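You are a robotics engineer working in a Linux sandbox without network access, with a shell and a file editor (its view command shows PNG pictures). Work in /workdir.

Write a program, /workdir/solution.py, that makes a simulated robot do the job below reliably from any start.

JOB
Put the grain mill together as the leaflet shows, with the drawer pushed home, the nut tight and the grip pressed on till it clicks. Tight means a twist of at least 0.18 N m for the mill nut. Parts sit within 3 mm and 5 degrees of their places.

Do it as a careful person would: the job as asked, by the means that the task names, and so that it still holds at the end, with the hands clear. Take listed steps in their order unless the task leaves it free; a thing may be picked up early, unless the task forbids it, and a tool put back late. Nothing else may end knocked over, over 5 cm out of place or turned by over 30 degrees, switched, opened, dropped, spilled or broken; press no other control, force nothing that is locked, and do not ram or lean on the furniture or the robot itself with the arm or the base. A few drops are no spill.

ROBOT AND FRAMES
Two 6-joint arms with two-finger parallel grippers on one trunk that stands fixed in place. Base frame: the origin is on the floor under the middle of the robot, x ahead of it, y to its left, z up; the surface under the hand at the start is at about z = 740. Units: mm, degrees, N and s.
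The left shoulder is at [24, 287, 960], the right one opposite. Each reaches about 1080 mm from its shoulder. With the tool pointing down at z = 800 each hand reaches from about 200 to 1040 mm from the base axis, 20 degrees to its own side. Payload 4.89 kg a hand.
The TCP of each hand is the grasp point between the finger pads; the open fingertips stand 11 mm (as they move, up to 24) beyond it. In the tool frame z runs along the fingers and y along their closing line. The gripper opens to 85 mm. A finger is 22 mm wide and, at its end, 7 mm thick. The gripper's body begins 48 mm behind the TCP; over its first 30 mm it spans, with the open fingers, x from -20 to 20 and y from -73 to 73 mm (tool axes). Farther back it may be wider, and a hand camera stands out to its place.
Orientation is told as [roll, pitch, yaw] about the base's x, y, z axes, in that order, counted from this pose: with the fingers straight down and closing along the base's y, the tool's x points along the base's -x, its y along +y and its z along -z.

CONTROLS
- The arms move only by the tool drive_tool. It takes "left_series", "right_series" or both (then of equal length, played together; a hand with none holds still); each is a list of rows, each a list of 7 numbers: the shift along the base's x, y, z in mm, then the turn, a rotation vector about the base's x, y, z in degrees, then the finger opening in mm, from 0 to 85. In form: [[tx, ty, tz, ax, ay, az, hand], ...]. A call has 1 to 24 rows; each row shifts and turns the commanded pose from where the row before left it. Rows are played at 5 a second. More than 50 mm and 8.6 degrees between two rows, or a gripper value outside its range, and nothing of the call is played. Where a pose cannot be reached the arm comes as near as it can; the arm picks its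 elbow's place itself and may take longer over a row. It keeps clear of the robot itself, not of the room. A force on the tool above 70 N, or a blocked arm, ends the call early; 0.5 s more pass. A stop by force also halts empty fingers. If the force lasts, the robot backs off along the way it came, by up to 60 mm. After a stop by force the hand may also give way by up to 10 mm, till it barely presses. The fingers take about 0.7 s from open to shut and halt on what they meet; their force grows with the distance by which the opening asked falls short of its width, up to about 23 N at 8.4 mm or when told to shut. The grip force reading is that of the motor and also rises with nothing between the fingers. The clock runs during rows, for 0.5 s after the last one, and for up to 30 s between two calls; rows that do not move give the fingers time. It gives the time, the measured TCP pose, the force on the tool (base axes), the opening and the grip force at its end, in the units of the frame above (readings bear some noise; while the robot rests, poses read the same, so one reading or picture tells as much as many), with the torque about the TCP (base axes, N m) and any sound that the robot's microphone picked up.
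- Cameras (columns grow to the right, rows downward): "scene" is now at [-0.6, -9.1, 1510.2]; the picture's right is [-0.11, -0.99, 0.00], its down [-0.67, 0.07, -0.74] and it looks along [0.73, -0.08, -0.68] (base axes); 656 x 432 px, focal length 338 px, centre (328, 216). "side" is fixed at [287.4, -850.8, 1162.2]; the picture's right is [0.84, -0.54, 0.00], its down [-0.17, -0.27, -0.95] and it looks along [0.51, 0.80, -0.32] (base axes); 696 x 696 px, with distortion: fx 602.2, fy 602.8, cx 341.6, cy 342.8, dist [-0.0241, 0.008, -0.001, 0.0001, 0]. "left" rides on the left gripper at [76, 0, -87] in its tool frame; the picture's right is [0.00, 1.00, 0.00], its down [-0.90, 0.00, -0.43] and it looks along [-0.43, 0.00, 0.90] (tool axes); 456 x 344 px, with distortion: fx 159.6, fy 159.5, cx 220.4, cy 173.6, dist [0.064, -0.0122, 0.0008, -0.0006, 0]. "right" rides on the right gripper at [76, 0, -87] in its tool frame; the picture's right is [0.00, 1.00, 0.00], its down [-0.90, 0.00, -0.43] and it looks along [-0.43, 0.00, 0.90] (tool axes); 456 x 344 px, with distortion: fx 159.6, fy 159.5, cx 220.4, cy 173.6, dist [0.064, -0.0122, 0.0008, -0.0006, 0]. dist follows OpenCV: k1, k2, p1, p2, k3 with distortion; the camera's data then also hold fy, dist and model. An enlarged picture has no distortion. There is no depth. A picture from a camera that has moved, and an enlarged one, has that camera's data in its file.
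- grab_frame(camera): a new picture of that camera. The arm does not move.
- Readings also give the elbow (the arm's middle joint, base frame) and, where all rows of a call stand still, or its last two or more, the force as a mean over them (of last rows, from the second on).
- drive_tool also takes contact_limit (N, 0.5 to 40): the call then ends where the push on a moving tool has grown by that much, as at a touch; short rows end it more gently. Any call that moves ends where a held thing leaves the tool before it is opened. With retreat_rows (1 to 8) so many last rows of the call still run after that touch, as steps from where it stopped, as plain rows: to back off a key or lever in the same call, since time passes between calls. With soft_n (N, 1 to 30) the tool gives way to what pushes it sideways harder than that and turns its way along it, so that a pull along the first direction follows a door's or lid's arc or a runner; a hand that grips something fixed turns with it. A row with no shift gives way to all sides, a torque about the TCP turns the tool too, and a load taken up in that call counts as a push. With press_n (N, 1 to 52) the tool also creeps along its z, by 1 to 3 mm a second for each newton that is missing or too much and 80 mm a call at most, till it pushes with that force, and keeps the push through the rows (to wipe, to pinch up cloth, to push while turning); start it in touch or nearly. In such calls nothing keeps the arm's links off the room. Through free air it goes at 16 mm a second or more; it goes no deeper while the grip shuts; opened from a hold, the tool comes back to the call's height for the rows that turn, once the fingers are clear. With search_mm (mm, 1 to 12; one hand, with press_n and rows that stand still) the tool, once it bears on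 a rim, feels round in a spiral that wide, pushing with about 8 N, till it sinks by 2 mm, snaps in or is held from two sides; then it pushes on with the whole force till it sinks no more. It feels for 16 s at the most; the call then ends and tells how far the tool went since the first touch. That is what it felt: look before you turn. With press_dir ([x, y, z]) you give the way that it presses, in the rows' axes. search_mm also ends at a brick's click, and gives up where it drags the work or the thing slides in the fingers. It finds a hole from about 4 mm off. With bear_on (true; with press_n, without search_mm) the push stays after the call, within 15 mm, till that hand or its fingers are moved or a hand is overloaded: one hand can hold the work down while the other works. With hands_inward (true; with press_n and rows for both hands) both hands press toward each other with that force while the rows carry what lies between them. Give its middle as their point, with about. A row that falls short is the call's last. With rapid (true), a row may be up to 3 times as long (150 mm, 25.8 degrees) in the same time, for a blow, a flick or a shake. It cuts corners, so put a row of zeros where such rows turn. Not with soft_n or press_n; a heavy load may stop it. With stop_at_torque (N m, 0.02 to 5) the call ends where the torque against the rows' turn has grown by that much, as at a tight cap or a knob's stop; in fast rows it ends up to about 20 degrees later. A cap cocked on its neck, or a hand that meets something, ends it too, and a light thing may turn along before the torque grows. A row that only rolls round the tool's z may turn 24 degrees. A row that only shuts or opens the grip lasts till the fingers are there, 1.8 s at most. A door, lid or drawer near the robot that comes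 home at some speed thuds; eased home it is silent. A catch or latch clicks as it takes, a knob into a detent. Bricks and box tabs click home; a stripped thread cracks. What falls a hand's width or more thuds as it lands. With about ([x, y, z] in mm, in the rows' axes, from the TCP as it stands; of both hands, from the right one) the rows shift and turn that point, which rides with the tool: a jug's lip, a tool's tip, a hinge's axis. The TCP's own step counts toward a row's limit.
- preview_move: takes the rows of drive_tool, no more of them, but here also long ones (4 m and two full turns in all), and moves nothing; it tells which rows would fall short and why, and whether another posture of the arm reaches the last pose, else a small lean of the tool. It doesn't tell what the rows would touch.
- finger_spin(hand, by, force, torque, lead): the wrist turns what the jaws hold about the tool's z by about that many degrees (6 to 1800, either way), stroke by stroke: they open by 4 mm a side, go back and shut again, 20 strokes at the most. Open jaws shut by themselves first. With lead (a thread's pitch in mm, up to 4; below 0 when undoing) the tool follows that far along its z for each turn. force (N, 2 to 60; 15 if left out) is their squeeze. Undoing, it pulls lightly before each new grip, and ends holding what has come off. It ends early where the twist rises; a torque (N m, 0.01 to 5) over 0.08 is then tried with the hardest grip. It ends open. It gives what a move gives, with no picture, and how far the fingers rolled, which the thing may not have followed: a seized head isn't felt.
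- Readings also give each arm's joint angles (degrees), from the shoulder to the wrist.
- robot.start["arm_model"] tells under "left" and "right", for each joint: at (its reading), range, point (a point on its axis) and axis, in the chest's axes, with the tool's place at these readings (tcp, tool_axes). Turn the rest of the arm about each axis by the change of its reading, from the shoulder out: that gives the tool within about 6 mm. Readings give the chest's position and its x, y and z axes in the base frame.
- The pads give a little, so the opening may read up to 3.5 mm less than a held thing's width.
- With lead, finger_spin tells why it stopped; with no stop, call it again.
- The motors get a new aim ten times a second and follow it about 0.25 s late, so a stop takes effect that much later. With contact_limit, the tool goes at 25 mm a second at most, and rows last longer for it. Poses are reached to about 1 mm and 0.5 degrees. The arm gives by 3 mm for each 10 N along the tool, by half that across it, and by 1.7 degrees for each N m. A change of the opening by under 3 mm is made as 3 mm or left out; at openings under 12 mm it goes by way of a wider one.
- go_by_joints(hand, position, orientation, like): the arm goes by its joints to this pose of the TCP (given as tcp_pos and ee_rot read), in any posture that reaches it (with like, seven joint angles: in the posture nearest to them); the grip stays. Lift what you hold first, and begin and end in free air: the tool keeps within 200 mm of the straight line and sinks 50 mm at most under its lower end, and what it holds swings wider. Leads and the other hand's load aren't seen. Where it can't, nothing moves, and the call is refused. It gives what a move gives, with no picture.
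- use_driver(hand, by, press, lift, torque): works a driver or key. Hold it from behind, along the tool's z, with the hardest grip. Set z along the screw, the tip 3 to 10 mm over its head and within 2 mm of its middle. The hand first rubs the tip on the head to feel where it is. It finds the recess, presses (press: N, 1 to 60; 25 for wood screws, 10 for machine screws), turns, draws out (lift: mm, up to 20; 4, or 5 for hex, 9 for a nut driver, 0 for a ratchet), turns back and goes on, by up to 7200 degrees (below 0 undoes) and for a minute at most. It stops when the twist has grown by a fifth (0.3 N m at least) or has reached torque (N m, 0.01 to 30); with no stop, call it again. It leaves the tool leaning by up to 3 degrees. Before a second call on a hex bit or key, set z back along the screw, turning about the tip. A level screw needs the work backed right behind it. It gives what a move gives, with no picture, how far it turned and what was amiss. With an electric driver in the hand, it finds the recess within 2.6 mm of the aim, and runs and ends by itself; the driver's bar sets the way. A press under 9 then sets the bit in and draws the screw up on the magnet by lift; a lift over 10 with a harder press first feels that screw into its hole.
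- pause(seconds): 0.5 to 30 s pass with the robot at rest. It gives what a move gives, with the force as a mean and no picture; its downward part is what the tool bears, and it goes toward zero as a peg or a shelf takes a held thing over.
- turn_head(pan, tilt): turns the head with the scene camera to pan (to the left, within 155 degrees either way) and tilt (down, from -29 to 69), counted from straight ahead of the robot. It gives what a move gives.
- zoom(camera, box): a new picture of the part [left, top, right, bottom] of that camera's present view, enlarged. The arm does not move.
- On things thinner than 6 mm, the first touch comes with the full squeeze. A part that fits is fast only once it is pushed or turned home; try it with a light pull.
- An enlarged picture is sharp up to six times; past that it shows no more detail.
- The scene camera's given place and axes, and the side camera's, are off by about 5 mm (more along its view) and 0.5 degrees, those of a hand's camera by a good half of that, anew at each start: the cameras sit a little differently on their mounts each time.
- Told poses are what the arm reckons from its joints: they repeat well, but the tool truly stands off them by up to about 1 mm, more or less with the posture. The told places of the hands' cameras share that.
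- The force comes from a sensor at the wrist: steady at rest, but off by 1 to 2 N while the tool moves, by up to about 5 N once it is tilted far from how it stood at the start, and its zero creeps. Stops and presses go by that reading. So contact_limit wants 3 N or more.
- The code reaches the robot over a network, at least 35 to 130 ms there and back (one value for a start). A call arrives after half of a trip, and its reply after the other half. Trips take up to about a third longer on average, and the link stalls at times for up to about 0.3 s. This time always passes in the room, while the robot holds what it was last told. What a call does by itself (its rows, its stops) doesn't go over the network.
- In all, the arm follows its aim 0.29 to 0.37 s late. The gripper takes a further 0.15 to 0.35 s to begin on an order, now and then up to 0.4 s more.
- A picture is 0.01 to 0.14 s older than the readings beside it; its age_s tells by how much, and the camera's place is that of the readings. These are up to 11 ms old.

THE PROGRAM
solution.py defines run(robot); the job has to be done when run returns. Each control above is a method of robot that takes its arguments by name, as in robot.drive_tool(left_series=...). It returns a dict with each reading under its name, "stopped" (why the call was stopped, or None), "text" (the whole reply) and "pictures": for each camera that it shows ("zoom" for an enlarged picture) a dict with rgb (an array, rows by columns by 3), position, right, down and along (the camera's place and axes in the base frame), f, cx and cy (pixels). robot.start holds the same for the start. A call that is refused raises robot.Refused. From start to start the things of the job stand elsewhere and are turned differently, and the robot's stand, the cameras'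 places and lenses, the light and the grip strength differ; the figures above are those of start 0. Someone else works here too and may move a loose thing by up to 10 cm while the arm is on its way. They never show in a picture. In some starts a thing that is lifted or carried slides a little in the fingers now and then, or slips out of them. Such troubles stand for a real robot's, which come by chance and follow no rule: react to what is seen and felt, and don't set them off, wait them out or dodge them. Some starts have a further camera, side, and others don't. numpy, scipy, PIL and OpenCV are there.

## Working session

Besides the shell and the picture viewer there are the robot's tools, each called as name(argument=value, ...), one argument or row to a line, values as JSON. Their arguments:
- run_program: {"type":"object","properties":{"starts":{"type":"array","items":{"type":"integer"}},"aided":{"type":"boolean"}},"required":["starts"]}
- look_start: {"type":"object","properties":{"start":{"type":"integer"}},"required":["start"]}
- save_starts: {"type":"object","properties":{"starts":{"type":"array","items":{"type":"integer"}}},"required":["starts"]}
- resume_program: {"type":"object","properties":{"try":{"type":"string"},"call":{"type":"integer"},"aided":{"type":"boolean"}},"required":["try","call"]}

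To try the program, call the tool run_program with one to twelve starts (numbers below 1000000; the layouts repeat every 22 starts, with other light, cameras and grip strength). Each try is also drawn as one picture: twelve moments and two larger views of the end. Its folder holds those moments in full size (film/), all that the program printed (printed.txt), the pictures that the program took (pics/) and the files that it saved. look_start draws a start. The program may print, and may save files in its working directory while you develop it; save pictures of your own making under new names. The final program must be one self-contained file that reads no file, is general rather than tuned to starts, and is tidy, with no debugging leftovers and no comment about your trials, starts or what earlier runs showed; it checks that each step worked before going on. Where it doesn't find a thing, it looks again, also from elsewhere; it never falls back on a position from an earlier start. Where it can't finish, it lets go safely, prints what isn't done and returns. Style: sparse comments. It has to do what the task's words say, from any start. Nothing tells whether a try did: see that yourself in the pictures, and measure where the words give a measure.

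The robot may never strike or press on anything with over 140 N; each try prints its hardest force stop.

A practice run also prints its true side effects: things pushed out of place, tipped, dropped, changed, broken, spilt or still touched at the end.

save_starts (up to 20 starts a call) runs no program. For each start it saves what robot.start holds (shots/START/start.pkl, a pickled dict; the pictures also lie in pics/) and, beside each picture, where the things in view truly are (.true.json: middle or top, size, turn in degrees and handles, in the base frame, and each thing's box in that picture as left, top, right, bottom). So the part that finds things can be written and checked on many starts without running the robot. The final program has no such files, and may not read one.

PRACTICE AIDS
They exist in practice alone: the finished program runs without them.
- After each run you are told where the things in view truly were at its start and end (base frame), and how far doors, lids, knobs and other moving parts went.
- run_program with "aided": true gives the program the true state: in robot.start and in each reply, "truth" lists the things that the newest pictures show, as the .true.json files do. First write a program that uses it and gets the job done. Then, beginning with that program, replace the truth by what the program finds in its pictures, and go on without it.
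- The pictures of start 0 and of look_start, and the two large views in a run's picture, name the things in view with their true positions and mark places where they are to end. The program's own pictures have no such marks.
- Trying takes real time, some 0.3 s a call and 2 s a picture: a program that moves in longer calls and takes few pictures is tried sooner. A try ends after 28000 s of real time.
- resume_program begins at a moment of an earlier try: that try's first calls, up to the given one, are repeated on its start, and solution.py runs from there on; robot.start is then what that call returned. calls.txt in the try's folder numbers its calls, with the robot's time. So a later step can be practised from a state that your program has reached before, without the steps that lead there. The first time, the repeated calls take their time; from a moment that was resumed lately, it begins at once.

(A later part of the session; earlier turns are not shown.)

```bash
cd /workdir; cat src/e_hand.py src/ee_grasp.py src/f_cell.py
```

```text
# ---------------------------------------------------------------- moving and looking

class Setback(Exception):
    """A step did not go as meant; it may be tried again."""


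class Hand:
    def __init__(self, cell, side):
        self.cell, self.side = cell, side
        self.arm = Arm(cell.robot.start, side)
        self.opening = min(85.0, float(self.read('grip_width')))
        self.outward = -self.arm.sign
        self.home = shift(420, 540 * self.outward, 1090) @ DOWN
        self.perch = shift(620, 300 * self.outward, 1090) @ DOWN
        self.holds, self.hold, self.held_width = None, None, 0.0

    def read(self, name):
        return np.array(self.cell.reading[f'{self.side}_{name}'], float)

    @property
    def pose(self):
        T = shift(*self.read('tcp_pos'))
        T[:3, :3] = Rotation.from_euler('xyz', self.read('ee_rot'), degrees=True).as_matrix()
        return T @ DOWN

    @property
    def width(self):
        return float(self.read('grip_width'))

    @property
    def parked(self):
        return distance(self.pose, self.home) < 20

    @property
    def other(self):
        return next(hand for hand in self.cell.hands if hand is not self)

    def rows(self, steps, **options):
        """Plays steps of six numbers; returns why they were cut short, or None."""
        series = [[*map(float, step), float(self.opening)] for step in steps]
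        for i in range(0, len(series), 24):
            stopped = self.cell.call('drive_tool', **{f'{self.side}_series': series[i:i + 24]}, **options)['stopped']
            if stopped:
                return stopped
        return None

    def follow(self, poses, pace=45.0, **options):
        """Goes through the poses in straight pieces of at most `pace` mm a row."""
        steps, here = [], self.pose
        for T in poses:
            step = np.r_[T[:3, 3] - here[:3, 3], twist_between(here, T)]
            count = int(max(np.linalg.norm(step[:3]) / pace, np.linalg.norm(step[3:]) / min(8.3, pace / 3.5))) + 1
            steps, here = steps + [step / count] * count, T
        return self.rows(steps, **options)

    def slide(self, offset, pace=10.0, **options):
        count = int(np.linalg.norm(offset) / pace) + 1
        return self.rows([np.r_[offset, 0, 0, 0] / count] * count, **options)

    def settle(self, goal):
        """Reaches a nearby pose closely; the joints ignore very small steps, so it comes in by a larger one."""
        aside = self.arm.pose(self.arm.joints(goal) + [0.25, -0.35, -0.2, 0.25, 0.25, 0.25])
        for _ in range(3):
            stopped = self.follow([aside, aside, goal], 25)
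            if stopped:
                raise Setback(stopped)
            if distance(self.pose, goal) < 0.3:
                return

    def feel(self, offset, limit, pace=1.0):
        """Slides until something resists; returns whether it did."""
        stopped = self.slide(offset, pace, contact_limit=limit)
        log('feel', np.round(offset, 1), stopped and stopped[:17], self.pose[:3, 3].round(1), self.read('force'), self.width)  # DEV
        self.check_hold()
        return bool(stopped)

    def sink(self, level, limit=4.0):
        """Goes down to a level, or until it bears twice at one height; returns how far above the level it is."""
        caught = np.inf
        for _ in range(25):
            left = self.pose[2, 3] - level
            quick = left > 16 and caught > left + 4
            if not self.feel(UP * -(left - 10 if quick else min(left, 16)), 8 if quick else limit, 4 if quick else 1):
                if not quick and left <= 16:
                    break
                continue
            left = self.pose[2, 3] - level
            if caught - left < 1:
                break
            caught = left
            self.slide(UP * 2.5)
        return self.pose[2, 3] - level

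    def check_hold(self):
        if self.holds and self.width < 0.5 * self.held_width:
            name, self.holds = self.holds, None
            raise Setback(f'the {name} slipped out of the fingers')

    def set_fingers(self, opening):
        self.opening = float(np.clip(opening, 0, 85))
        self.rows([np.zeros(6)])

    def withdraw(self, opening, back=45.0):
        self.set_fingers(opening)
        self.slide(self.pose[:3, 2] * -back, 15)

    def reaches(self, poses, relief, slack=0.0):
        """Which poses the arm can take with its links clear of the table's things, the trunk and the other arm."""
        q = self.arm.joints(poses)
        balls = np.nan_to_num(self.arm.balls(q))
        parked = self.other.arm.balls(self.other.arm.joints(self.other.home))
        apart = np.linalg.norm(balls[..., 7::2, None, :] - parked[7::2], axis=-1).min((-1, -2)) > 2 * BALL + 40
        trunk = (np.hypot(balls[..., 7:, 0], balls[..., 7:, 1]) > 300).all(-1)
        return (self.arm.slack(q) > slack) & (relief.ball_room(balls) > 8) & apart & trunk

    def strain(self, poses, relief, openings):
        """How awkward each pose is, with the fingers at these openings; infinite where it can't be taken."""
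        cost = np.where(self.reaches(poses, relief, 1), np.maximum(14 - self.arm.slack(self.arm.joints(poses)), 0) / 7, np.inf)
        able = np.flatnonzero(np.isfinite(cost))
        room = np.full(len(able), 20.0)
        for gripper in map(Gripper.at, openings):
            room = np.minimum(room, relief.room(placed(poses[able], gripper.points[gripper.is_finger]), 0))
            room = np.minimum(room, relief.room(placed(poses[able], gripper.points[~gripper.is_finger]), 0.5))
        cost[able] += np.interp(room, [0, 2, 5, 10, 20], [1e9, 3, 1.2, 0.4, 0])
        return np.where(cost < 1e8, cost, np.inf)

    def sweep(self, start, end, pace):
        """Poses along the straight way in joint space, one row apart."""
        start, end = self.arm.joints(start), self.arm.joints(end)
        T = self.arm.pose(np.linspace(start, end, 25))
        moved = np.linalg.norm(np.diff(T[:, :3, 3], axis=0), axis=1)
        turned = np.array([np.linalg.norm(twist_between(a, b)) for a, b in zip(T, T[1:])])
        effort = np.r_[0, np.cumsum(np.maximum(moved / pace, turned / min(8.3, pace / 3.5)) + 1e-6)] * 1.04
        share = np.interp(np.linspace(0, effort[-1], int(effort[-1]) + 2), effort, np.linspace(0, 1, 25))
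        return self.arm.pose(start + share[1:, None] * (end - start))

    def body(self):
        """Points on the hand and on what it holds, in the tool's frame."""
        points = Gripper.at(self.width).points
        return np.vstack([points, apply(self.hold, SHAPES[self.holds].cloud)]) if self.holds else points

    def route(self, goal, relief, pace):
        """A clear way to the goal: out of the clutter, across, and in again."""
        points = self.body()

        def clear(poses, margin):
            return self.reaches(poses, relief, -3).all() and relief.room(placed(poses, points)).min() >= margin

        def exits(T):
            inward = unit((self.arm.shoulder - T[:3, 3]) * [1, 1, 0])
            least = min(relief.room(apply(T, points)), 5)
            for rise, slant in [(0, 0), *itertools.product((25, 50, 90, 140, 200, 270), (0, 0.4, 1.0))]:
                way = np.array([shift(*(UP + slant * inward) * h) @ T for h in np.linspace(0, rise, rise // 20 + 1)])
                if clear(way[-1:], 10) and (rise == 0 or clear(way[1:], least)):
                    yield rise * (1 + slant), way[-1]

        pairs = sorted(itertools.product(exits(self.pose), exits(goal)), key=lambda pair: pair[0][0] + pair[1][0])
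        for margin, via in itertools.product((20, 10), ([], [self.perch])):
            for (_, first), (_, last) in pairs[:60]:
                stops = [first, *via, last]
                way = np.concatenate([self.sweep(a, b, pace) for a, b in zip(stops, stops[1:])])
                if clear(way, 10) and (len(way) < 4 or clear(way[1:-2], margin)):
                    return [first, first, *way, last, goal]
        raise Setback('no clear way for the arm')

    def travel(self, goal):
        if not self.other.parked and goal is not self.home:
            self.other.travel(self.other.home)
        pace = 30.0 if self.holds else 45.0
        stopped = self.follow(self.route(goal, self.cell.relief(), pace), pace)
        self.check_hold()
        if stopped or distance(self.pose, goal) > 8:
            raise Setback(f'the arm did not get through: {stopped}')

    def park(self):
        """Frees the fingers, rises out of the clutter and goes home."""
        if self.width > self.opening + 3:
            self.withdraw(self.width + 14)
        if not self.parked:
            self.slide(UP * max(960 - self.pose[2, 3], 0), 20)
            self.travel(self.home)

    def view(self, box):
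        reply = self.cell.robot.zoom(camera=self.side, box=[float(b) for b in box])
        return View(reply['pictures']['zoom'], self.side, self.cell.mounts, self.blockers(self.pose))

    def blockers(self, pose):
        load = [(SHAPES[self.holds], pose @ self.hold)] if self.holds else []
        return [(Gripper.at(self.width).shape, pose)] + load

    def sees(self, pose, points, things, slack=8.0):
        """Which of the points the camera would see from a pose."""
        eye = pose @ CAMERA
        q = apply(inverse(eye), points)
        return (np.abs(q[:, :2]) < q[:, 2:] * [1.1, 0.85]).all(1) & ~hidden(eye, q, things + self.blockers(pose), slack)

    def view_of(self, points, border=12.0):
        """A list with an enlarged picture of the points; empty if they are out of sight."""
        lens = self.cell.robot.start['pictures'][self.side]
        size = np.array(lens['rgb'].shape[1::-1], float)
        q = apply(inverse(self.pose @ CAMERA @ self.cell.mounts[self.side]), points)
        q = q[q[:, 2] > 15]
        if not len(q):
            return []
        xy = q[:, :2] / q[:, 2:]
        r2 = np.minimum((xy ** 2).sum(1, keepdims=True), 3.0)
        k1, k2 = lens.get('dist', (0, 0))[:2]
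        uv = [lens['cx'], lens['cy']] + lens['f'] * xy * (1 + k1 * r2 + k2 * r2 ** 2)
        low, high = np.clip(uv.min(0), 0, size), np.clip(uv.max(0), 0, size)
        if (high - low).min() <= 0:
            return []
        half = size * np.clip((((high - low) / 2 + border * lens['f'] / np.median(q[:, 2])) / size).max(), 1 / 12, 0.5)
        middle = np.clip((low + high) / 2, half, size - half)
        return [self.view([*np.maximum(middle - half, 0), *np.minimum(middle + half, size)])]

    def tiles(self):
        height, width = self.cell.robot.start['pictures'][self.side]['rgb'].shape[:2]
        return [self.view([x * width, y * height, (x + 0.35) * width, (y + 0.35) * height])
                for y in (0.02, 0.32) for x in (0.16, 0.46)]
# ---------------------------------------------------------------- grasps

Grasp = namedtuple('Grasp', 'frame settled width opening cost')


def pinches(sites, width, gap, leans, depths, sides=(0,), cost=0.0, best_lean=0):
    """Grasps that close along each site's y: leaning about that line, tipped across it, and with the fingertips
    some depth beyond the site. A tipped grasp settles into the square one when the fingers close."""
    for site, lean, side, depth in itertools.product(sites, leans, sides, depths):
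        tool = turn('y', lean) @ DOWN @ shift(z=depth - fingertip(width))
        yield Grasp(site @ turn('x', side) @ tool, site @ tool, width, min(85, width + gap),
                    cost + abs(abs(lean) - best_lean) / 15 + abs(side) / 3 + (max(depths) - depth) / 6)


def around(site, step=20):
    return [turn('z', a) @ site for a in range(0, 360, step)]


def both_ways(site):
    return [site, site @ turn('z', 180)]


GRASPS = {
    'drawer': [*pinches(both_ways(shift(0, -3.8, 46)), 7.6, 18, (0, -12, 12, -24, 24, -36, 36), (7.3,), (0, -6, 6, -12, 12))],
    'bed stone': [*pinches(around(shift(z=16), 15), 58, 20, (-40, 43), (8,), best_lean=43)],
    'runner': [*pinches(around(shift(z=58)), 23.6, 24, (0, -12, 12, -24, 24, -36, 36), (18,))],
    'hopper': [*pinches([T for site in both_ways(shift(0, 51, 87)) for T in around(site)], 4.5, 20, (0, -10, 10, -20, 20), (7,))],
    'crank': [*pinches([T for a in (0, -12, 12) for T in both_ways(shift(z=4) @ turn('z', a))], 33.2, 18,
                       (0, -10, 10, -20, 20, -30, 30), (1, 3, 6, 9), (0, -5, 5, -10, 10, -15, 15))],
    'washer': [*pinches(around(shift(z=1.9), 15), 25.6, 16, (0, -10, 10), (5.5,)),
               *pinches(around(shift(z=1.9), 15), 25.6, 12, (0, -10, 10), (-1.5, 0.5), (0, -8, 8, -16, 16), cost=3)],
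    'nut': [*pinches(around(shift(z=10.6)), 30, 18, (0,), (3, 5))],
    'grip': [*pinches(both_ways(shift(z=29)), 30, 18, [a for b in range(30, 100, 8) for a in (b, -b)], (6, 9), best_lean=50)]}
PIN_GRASPS = [*pinches(both_ways(shift(CRANK_THROW, 0, 22)), 7.2, 24, (0, -15, 15, -30, 30), (6,))]
SHAFT_GRASPS = [*pinches(around(shift(z=112), 10), 7.8, 34, (-42, 42), (12,), best_lean=42)]
# Grasps that only serve to set a part aside.
SPARE_GRASPS = {'bed stone': [*pinches(around(shift(z=12)), 58, 14, (0, -20, 20), (6,))],
                'nut': [*pinches(around(shift(z=10.6)), 30, 18, (-15, 15, -30, 30), (3, 5))]}
# ---------------------------------------------------------------- what stands where

PARTS = ('drawer', 'bed stone', 'runner', 'hopper', 'crank', 'washer', 'nut', 'grip')
SOUGHT = ('board:1', 'board:2', 'leaflet', 'hopper', 'drawer', 'runner', 'bed stone', 'rests', 'crank', 'nut', 'grip', 'washer')
UNKNOWN = Shape().box(0, 900, -800, 800, 0, SHAFT_TOP + 5, 'dark').box(180, 900, -800, 800, 0, 270, 'dark').done(200)
SURE = 0.3
MOUNT_SPREAD = (3, 3, 4, 0.3, 0.3, 0.3)


def shape_of(name):
    return SHAPES[name.split(':')[0]]


class Cell:
    """The robot, and where each thing is believed to be."""

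    def __init__(self, robot):
        self.robot, self.reading = robot, robot.start
        self.mounts = {'left': np.eye(4), 'right': np.eye(4)}
        self.hands = [Hand(self, side) for side in self.mounts]
        self.poses, self.fitted, self.unexplored, self.sounds = {}, [], shift(500, 0, TABLE), ''
        self.rounds = itertools.cycle([(0, 250, 0), (50, 120, -20), (-60, 400, 20)])

    def call(self, name, **arguments):
        try:
            self.reading = getattr(self.robot, name)(**arguments)
        except self.robot.Refused as refusal:
            raise Setback(str(refusal))
        self.sounds += str(self.reading.get('heard', ''))
        if self.reading.get('heard'): log('HEARD', self.reading['heard'])  # DEV
        return self.reading

    def note(self, name, pose):
        """Notes a thing's new pose; the housing takes the fitted parts along."""
        for part in self.fitted * (name == 'housing'):
            self.poses[part] = pose @ inverse(self.poses[name]) @ self.poses[part]
        self.poses[name] = pose

    def things(self, *but):
        return [(shape_of(name), T) for name, T in self.poses.items() if name not in but]

    def relief(self, *but):
        return Relief(self.things(*but) + ([] if self.unexplored is None else [(UNKNOWN, self.unexplored)]))

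    def scan(self):
        """Pictures of the table from two places for each hand; each scan has other places."""
        x, y, spin = next(self.rounds)
        shots = []
        for hand in self.hands:
            for ahead, lean in ((590 + x, 0), (830 + min(x, 0), -12)):
                hand.travel(shift(ahead, y * hand.outward, 1075) @ turn('z', spin * hand.outward) @ turn('y', lean) @ DOWN)
                shots.append(hand.tiles())
        return shots

    def calibrate(self, hand):
        """Corrects the hand camera's mount from looks at the housing with the wrist turned many ways."""
        shape, relief = SHAPES['housing'], self.relief()
        target, sight = apply(self.poses['housing'], (0, 0, 70)), turn('y', -18)[:3, 2]
        stances = []
        for spin, lean, side in itertools.product(range(0, 360, 20), range(-40, 41, 20), (-25, 0, 25)):
            T = turn('z', spin) @ turn('x', side) @ turn('y', lean) @ DOWN
            ray, eye = T[:3, :3] @ sight, apply(T, CAMERA[:3, 3])
            if ray[2] < -0.68:
                stances.append(shift(*target + ray * (1015 + eye[2] - target[2]) / ray[2] - eye) @ T)
        stances = np.array(stances)
        stances = stances[hand.reaches(stances, relief, 8) & (relief.room(placed(stances, Gripper.at(85).points)) >= 20)]
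        turns = np.einsum('aij,bij->ab', stances[:, :3, :3], stances[:, :3, :3])
        chosen = [int(turns.sum(1).argmin())]
        while len(chosen) < 5:
            chosen.append(int(turns[:, chosen].max(1).argmin()))
        views = []
        for T in sorted(stances[chosen], key=lambda T: hand.arm.joints(T)[5]):
            hand.travel(T)
            views += hand.view_of(apply(self.poses['housing'], shape.cloud))
        results = []
        for half_turn in (0, 180):
            self.mounts[hand.side] = np.eye(4)
            pose, share = fit(shape, self.poses['housing'] @ turn('z', half_turn), views, (5, 5, 0.1, 0.02, 0.02, 2),
                              (5, 4, 3, 2, 1.2, 0.8, 0.5, 0.5), mount_spread=MOUNT_SPREAD)
            results.append((share, pose, self.mounts[hand.side]))
        share, self.poses['housing'], self.mounts[hand.side] = max(results, key=lambda r: r[0])
        snap('calibrate', views, [(shape, self.poses['housing'])])  # DEV
        log('calibrate', hand.side, round(share, 2), self.mounts[hand.side][:3, 3].round(1), err('housing', self.poses['housing']))  # DEV

        if share < 0.6:
            self.mounts[hand.side] = np.eye(4)
            raise Setback('the housing is not where it was')

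    def seek(self, name, overviews):
        """The pose of a thing that agrees best with the overviews, and how well."""
        boards = [T for key, T in self.poses.items() if key.startswith('board') and key != name]

        def allowed(places):
            if name.startswith('board'):
                return np.all([np.linalg.norm(places - T[:3, 3], axis=1) > 200 for T in boards]
                              + [places[:, 2] < TABLE + 1], 0)
            if name == 'leaflet':
                return (places[:, 2] < TABLE + 1) & (places[:, 0] > self.poses['housing'][0, 3])
            return True

        if name == 'rests':
            return max((fit(SHAPES[name], T @ turn('z', a), overviews, [0.01] * 6, (1.5,), self.things(name))[::-1]
                        for T in boards for a in (0, 180)), key=lambda r: r[0], default=(0.0, None))
        carried = self.fitted * (name == 'housing')
        score, pose = search(name.split(':')[0], overviews, self.things(name, *carried), allowed)
        if carried and score:
            # Under its parts the housing looks alike from all four sides.
            pose = pose @ turn('z', 90 * round(twist_between(pose, self.poses[name])[2] / 90))
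        return score, pose

    def find(self, name, overviews):
        """Notes where a thing shows in the overviews: where it was, or else wherever it agrees best."""
        score, pose = 0.0, None
        if name in self.poses:
            score, pose = judge(shape_of(name), self.poses[name], overviews, self.things(name), ON_FLOOR)
            log('still', name, round(score, 2), err(name, pose))  # DEV
        if score < 1.4 * SURE:
            score, pose = max((score, pose), self.seek(name, overviews), key=lambda r: r[0])
            log('find', name, round(score, 2), err(name, pose))  # DEV
        if score > SURE:
            self.note(name, pose)

    def survey(self):
        """Looks over the table for everything that is not yet part of the mill."""
        shots = self.scan()
        snap('scan', [view for views in shots for view in views], [])  # DEV
        self.find('housing', [Overview(views) for views in shots])
        if 'housing' not in self.poses:
            raise Setback('the housing is not to be seen')
        if self.unexplored is not None:
            self.unexplored = shift(self.poses['housing'][0, 3] - 120, 0, TABLE)
            for hand in self.hands[::-1]:
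                self.calibrate(hand)
        overviews = [Overview(views) for views in shots]
        for name in SOUGHT:
            if name not in self.fitted:
                self.find(name, overviews)
        self.unexplored = None
```

```bash
cd /workdir; cat src/g_work.py
```

```text
# ---------------------------------------------------------------- taking and placing

ROUND = ('bed stone', 'hopper', 'washer', 'nut', 'grip')
SEEN = 0.45

# The grasps that may be used, the poses in which the part may be let go, and the offset from which it comes in.
Way = namedtuple('Way', 'grasps ends back')


def ring(radius, count):
    return np.array([(x, y, 0) for x, y in arc(0, 0, radius, 0, 360 - 360 / count, count)])


def best_fit(shape, starts, *arguments):
    return max((fit(shape, T, *arguments) for T in starts), key=lambda result: result[1])


def levelled(name, pose):
    """A pose that is upright within the fit's error is made exactly so; a lying round part gets a level y."""
    tilt = angle_between(pose[:3, 2], UP)
    if tilt < 2:
        return nudged(pose, np.r_[0, 0, 0, np.degrees(np.cross(pose[:3, 2], UP))], apply(pose, SHAPES[name].middle))
    if name in ROUND and 40 < tilt < 140:
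        return shift(*pose[:3, 3]) @ turn('z', heading(pose[:3, 2])) @ turn('y', tilt)
    return pose


class Worker(Cell):
    """Plans, takes and carries."""

    def place_costs(self, hand, hold, width, way, relief):
        ends = way.ends @ inverse(hold)
        cost = hand.strain(ends, relief, [width, width + 8])
        able = np.isfinite(cost)
        cost[able] += hand.strain(shift(*way.back) @ ends[able], relief, [width])
        return cost

    def pick_costs(self, hand, grasps, pose, relief):
        at = pose @ np.array([g.frame for g in grasps])
        turned = 3 - np.einsum('nij,ij->n', at[:, :3, :3], hand.pose[:3, :3])
        cost = np.array([g.cost for g in grasps]) + np.where(at[:, 2, 2] < -0.6, turned / 10, np.inf)
        for width, opening in {(g.width, g.opening) for g in grasps}:
            alike = np.array([(g.width, g.opening) == (width, opening) for g in grasps])
            for poses, shut in ((at, True), (at @ shift(z=-20), False), (at @ shift(z=-45), False), (shift(z=25) @ at, False)):
                able = np.flatnonzero(np.isfinite(cost) & alike)
                cost[able] += hand.strain(poses[able], relief, [opening] + [width] * shut) * (1 if shut else 0.2)
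        return cost

    def plan(self, name, way, hands=None):
        """The hand and grasp that take the part most easily from where it is to the end of the way, if any do."""
        relief, least, best = self.relief(name), np.inf, (None, None)
        for hand in hands or self.hands:
            picks = self.pick_costs(hand, way.grasps, self.poses[name], relief) + 0.3 * hand.parked
            for k in np.argsort(picks)[:80]:
                if picks[k] >= least:
                    break
                grasp = way.grasps[k]
                cost = picks[k] + self.place_costs(hand, inverse(grasp.settled), grasp.width, way, relief).min()
                if cost < least:
                    least, best = cost, (hand, grasp)
        log('plan', name, round(least, 1), best[0] and best[0].side, best[1] and (self.poses[name] @ best[1].frame)[:3, 2].round(2))  # DEV
        return best

    def stances_near(self, hand, pose, points, things, offsets):
        """Of the offsets from a pose, those that are clear, with how well each shows the points."""
        relief, poses = self.relief(), np.array([shift(*offset) @ pose for offset in offsets])
        clear = hand.reaches(poses, relief, 1) & (relief.room(placed(poses, hand.body())) >= 10)
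        return [(hand.sees(T, points, things).mean(), T) for T in poses[clear]]

    def aside(self, hand, name, near):
        """A list with the place beside and above `near` that shows a part best; empty if none is clear."""
        points = apply(self.poses[name], SHAPES[name].cloud)
        top = points[np.argsort(-points[:, 2])[:len(points) // 2]][::max(1, len(points) // 60)]
        offsets = [offset + UP * rise for offset in ring(75, 8) for rise in (25, 70)] + [-near[:3, 2] * 60]
        stances = self.stances_near(hand, near, top, self.things(name), offsets)
        return [T for _, T in sorted(stances, key=lambda r: distance(r[1], hand.pose) / 2000 - r[0])[:1]]

    def refit(self, name, views):
        """Fits a loose part to close views, from several starts if one does not settle it."""
        shape, pose = SHAPES[name], self.poses[name]
        arguments = views, (4, 4, 3, 4, 4, 0.01 if name in ROUND else 5), (3, 2, 1.2, 0.7, 0.5), self.things(name), pose[:3, :3]
        found, share = best_fit(shape, [pose @ turn('z', a) for a in ((0, 20, 40) if name == 'runner' else (0,))], *arguments)
        if share > 0.65:
            return found, share
        sight = unit(pose[:3, 3] - views[-1].pose[:3, 3])
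        return best_fit(shape, [found] + [shift(*d) @ pose for d in (-9 * sight, 9 * sight, *ring(5, 4))], *arguments)

    def study(self, hand, name, stances, views=()):
        """Looks at a loose part from each stance and corrects its pose; returns all the views."""
        shape, views, found = SHAPES[name], list(views), self.poses[name]
        for T in stances:
            hand.travel(T)
            latest = hand.view_of(apply(self.poses[name], shape.cloud))
            views += latest
            found, share = self.refit(name, views) if latest else (found, 0.0)
            still = fit(shape, found, latest, (1, 1, 1, 0.01, 0.01, 0.01), (0.8,), self.things(name))[1]
            log('study', name, round(share, 2), round(still, 2), 'moved', (found[:3, 3] - self.poses[name][:3, 3]).round(1), 'tilt', round(angle_between(found[:3, 2], UP), 1), err(name, found))  # DEV
            snap('study_' + name, views, [(shape, found)])  # DEV
            if min(share, still) < SEEN:
                raise Setback(f'the {name} is not where it was')
        self.poses[name] = levelled(name, found)
        return views

    def find_slot(self, hand, views):
        """Turns the bed stone's pose so that its x runs along the slot; returns whether a mouth of it showed clearly."""
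        name = 'bed stone'
        pose, others, relief = furrows_aligned(self.poses[name], views), self.things(name), self.relief()
        mouths = np.array([pose @ turn('z', a) @ shift(29.1, 0, 3) for a in range(0, 360, 30)])
        places = ((-38, 0, 0, 75), (-25, 20, 0, 75), (-25, 0, 70, 75), (-25, 0, -70, 75), (0, -30, 120, 70),
                  (0, -30, -120, 70), (-38, 0, 0, 150), (-20, 0, 110, 130), (-20, 0, -110, 130))
        stances = np.array([shift(*pose[:3, 3]) @ turn('z', a) @ turn('y', lean) @ DOWN @ shift(x, y, -back)
                            for a in range(0, 360, 20) for lean, x, y, back in places])
        stances = stances[hand.reaches(stances, relief, 3) & (relief.room(placed(stances, hand.body())) >= 10)]
        shows = np.zeros((len(stances), 6))
        for k, T in enumerate(stances):
            facing = np.einsum('ij,ij->i', unit(apply(T, CAMERA[:3, 3]) - mouths[:, :3, 3]), mouths[:, :3, 0])
            shows[k] = (facing * hand.sees(T, mouths[:, :3, 3], others, 1)).reshape(2, 6).max(0)
        dark, shown = np.zeros(6), np.zeros(6)
        for _ in range(4):
            gain = np.maximum(np.minimum(shows, 0.6) - shown, 0).sum(1)
            if gain.max(initial=0) < 0.1:
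                break
            k = np.argmax(gain - np.array([np.linalg.norm(twist_between(T, hand.pose)) for T in stances]) / 400)
            hand.travel(stances[k])
            for view in hand.view_of(apply(pose, SHAPES[name].cloud), 4):
                near = fit(SHAPES[name], pose, [view], (1, 1, 1, 0.01, 0.01, 0.01), (1.2, 0.7, 0.4), others)[0]
                seen, facing = notch_evidence(near, view, others)
                dark = np.where(facing > shown, seen, dark)
                log('notch', seen, facing, shows[k])  # DEV
                snap('notch', [view], [(SHAPES[name], near)])  # DEV
            shown = np.maximum(shown, shows[k])
            if dark.max() > 0.28:
                break
        self.poses[name] = pose @ turn('z', 30 * np.argmax(dark))
        log('slot', dark, err(name, self.poses[name]))  # DEV
        return np.diff(np.sort(dark))[-1] > (0.15 if shown.min() < 0.4 else 0.06)

    def close_on(self, hand, name, grasp):
        """Moves in and shuts the fingers; returns where the intended grasp lies in the tool's frame."""
        at, gripper = self.poses[name] @ grasp.frame, Gripper.at(grasp.width)
        tips = apply(at, gripper.points[gripper.is_finger])
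        # A grasp close to the floor takes its height from a touch.
        deeper = UP * (-5 if (tips[:, 2] - self.relief(name).under(tips)).min() < 2.5 else 0)
        hand.settle(at @ shift(z=-32))
        if hand.feel(at[:3, 2] * 26, 5, 4) or hand.feel(at[:3, 3] + deeper - hand.pose[:3, 3], 4, 1.2):
            if (inverse(at) @ hand.pose)[2, 3] < -3:
                hand.slide(at[:3, 2] * -45)
                raise Setback(f'the fingers met something on the way to the {name}')
            hand.slide(UP * 1.2)
        hand.set_fingers(0)
        log('closed', name, hand.width, hand.read('grip_force'), hand.read('force'), (hand.pose[:3, 3] - at[:3, 3]).round(1))  # DEV
        if not -4.5 < hand.width - grasp.width < 3:
            hand.withdraw(grasp.opening)
            raise Setback(f'the fingers did not close on the {name}')
        return inverse(hand.pose) @ at

    def take(self, name, way, slot=False):
        """Takes a part up in a grasp that suits the way; returns the hand, or None if there is no such grasp."""
        hand, grasp = self.plan(name, way)
        if hand is None:
            return None
        hand.set_fingers(grasp.opening)
        before = self.poses[name] @ grasp.frame @ shift(z=-45)
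        views = self.study(hand, name, [*self.aside(hand, name, before), before])
        if slot and not self.find_slot(hand, views):
            return None
        grasp = self.plan(name, way, [hand])[1]
        if grasp is None:
            return None
        before = self.poses[name] @ grasp.frame @ shift(z=-45)
        if abs(hand.opening - grasp.opening) > 1:
            hand.set_fingers(grasp.opening)
        if distance(before, hand.pose) > 12 or np.linalg.norm(twist_between(before, hand.pose)) > 25:
            self.study(hand, name, [before], views)
        miss = self.close_on(hand, name, grasp)
        hand.holds, hand.held_width = name, hand.width
        hand.hold = shift(miss[0, 3], 0, miss[2, 3]) @ inverse(grasp.settled)
        pose, mill = self.poses.pop(name), self.poses['housing']
        threaded = np.hypot(*(pose - mill)[:2, 3]) < 6
        hand.slide(UP * (mill[2, 3] + SHAFT_TOP + 15 - pose[2, 3] if threaded else 25), 5)
        log('lifted', hand.width, hand.read('force'), hand.read('moment'))  # DEV
        hand.check_hold()
        return hand

    def check_load(self, hand):
        """Measures how the part sits in the fingers."""
        shape, tool = SHAPES[hand.holds], hand.pose
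        expected = tool @ hand.hold
        views = hand.view_of(apply(expected, shape.cloud), 12)
        arguments = views, (1.5, 0.7, 1.5, 2, 4, 2), (2, 1.2, 0.7, 0.4), self.things(), tool[:3, :3]
        pose, share = fit(shape, expected, *arguments)
        if share < 0.7:
            slides = itertools.product((-5, 0, 5), (-4, 0, 4, 8), (-10, 0, 10))
            pose, share = best_fit(shape, [pose] + [tool @ shift(x, 0, z) @ turn('y', a) @ hand.hold for x, z, a in slides], *arguments)
        if hand.holds in ROUND:
            pose = pose @ turn('z', -twist_between(np.eye(4), inverse(expected) @ pose)[2])
        log('load', hand.holds, round(share, 2), (apply(inverse(tool) @ pose, shape.middle) - apply(hand.hold, shape.middle)).round(2), twist_between(hand.hold, inverse(tool) @ pose).round(1), err(hand.holds, pose))  # DEV
        snap('load_' + hand.holds, views, [(shape, pose)])  # DEV
        if share < SEEN:
            raise Setback(f'the {hand.holds} has shifted in the fingers')
        hand.hold = inverse(tool) @ pose

    def best_end(self, hand, way):
        """The index of the end that suits the held part best."""
        cost = self.place_costs(hand, hand.hold, hand.held_width, way, self.relief())
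        roll = hand.arm.joints(way.ends @ inverse(hand.hold))[:, 5] - hand.arm.joints(hand.pose)[5]
        cost += np.nan_to_num(np.abs(roll)) / 200
        if np.isinf(cost.min()):
            raise Setback(f'the {hand.holds} cannot be placed from this grasp')
        return np.argmin(cost)

    def let_go(self, hand, gap=14):
        name, hand.holds = hand.holds, None
        self.poses[name] = hand.pose @ hand.hold
        hand.withdraw(hand.held_width + gap)

    def way_aside(self, name, attitude):
        """To the roomiest spot on each side of the table's near part."""
        shape, relief = SHAPES[name], self.relief(name)
        front = max([T[0, 3] - 250 for key, T in self.poses.items() if key.startswith('board')], default=600)
        taken = np.argwhere(relief.height[::4, ::4] > TABLE + 1) * 4 * Relief.CELL + Relief.ORIGIN
        rest = resting(shape, attitude)
        ends = []
        for hand in self.hands:
            spots = np.array([(x, y * hand.outward) for x in max(front, 480) + np.arange(0, 200, 20) for y in range(40, 460, 20)])
            room = np.minimum(cKDTree(taken).query(spots)[0] - shape.radius, 90)
            x, y = spots[np.argmax(room - np.linalg.norm(spots - (600, 260 * hand.outward), axis=1) / 10)]
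            ends += [shift(x, y, TABLE) @ turn('z', a) @ rest for a in range(0, 360, 20)]
        return Way(GRASPS[name] + SPARE_GRASPS.get(name, []), np.array(ends), UP * 40)

    def put_down(self, hand):
        """Lowers the held part onto an open spot by touch: the right way up if the grasp allows, else as it hangs."""
        name, hanging = hand.holds, hand.pose @ hand.hold
        way = self.way_aside(name, LOOKS[name].attitudes[0])
        if np.isinf(self.place_costs(hand, hand.hold, hand.held_width, way, self.relief()).min()):
            way = self.way_aside(name, shift(*-apply(hanging, SHAPES[name].middle)) @ hanging)
            way = way._replace(ends=shift(z=25) @ way.ends)
        goal = way.ends[self.best_end(hand, way)] @ inverse(hand.hold)
        hand.travel(shift(*way.back) @ goal)
        hand.sink(goal[2, 3] - 35)
        self.let_go(hand)
        log('put down', name, self.poses[name][:3, 3])  # DEV

    def set_aside(self, name):
        """Moves a part to an open spot, or else the nearest loose part that hems it in."""
        loose = [other for other in PARTS if other in self.poses and other not in self.fitted]
        for other in sorted(loose, key=lambda other: distance(self.poses[other], self.poses[name]))[:3]:
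            hand = self.take(other, self.way_aside(other, LOOKS[other].attitudes[0]))
            if hand:
                return self.put_down(hand)
        raise Setback(f'the {name} cannot be reached')
```

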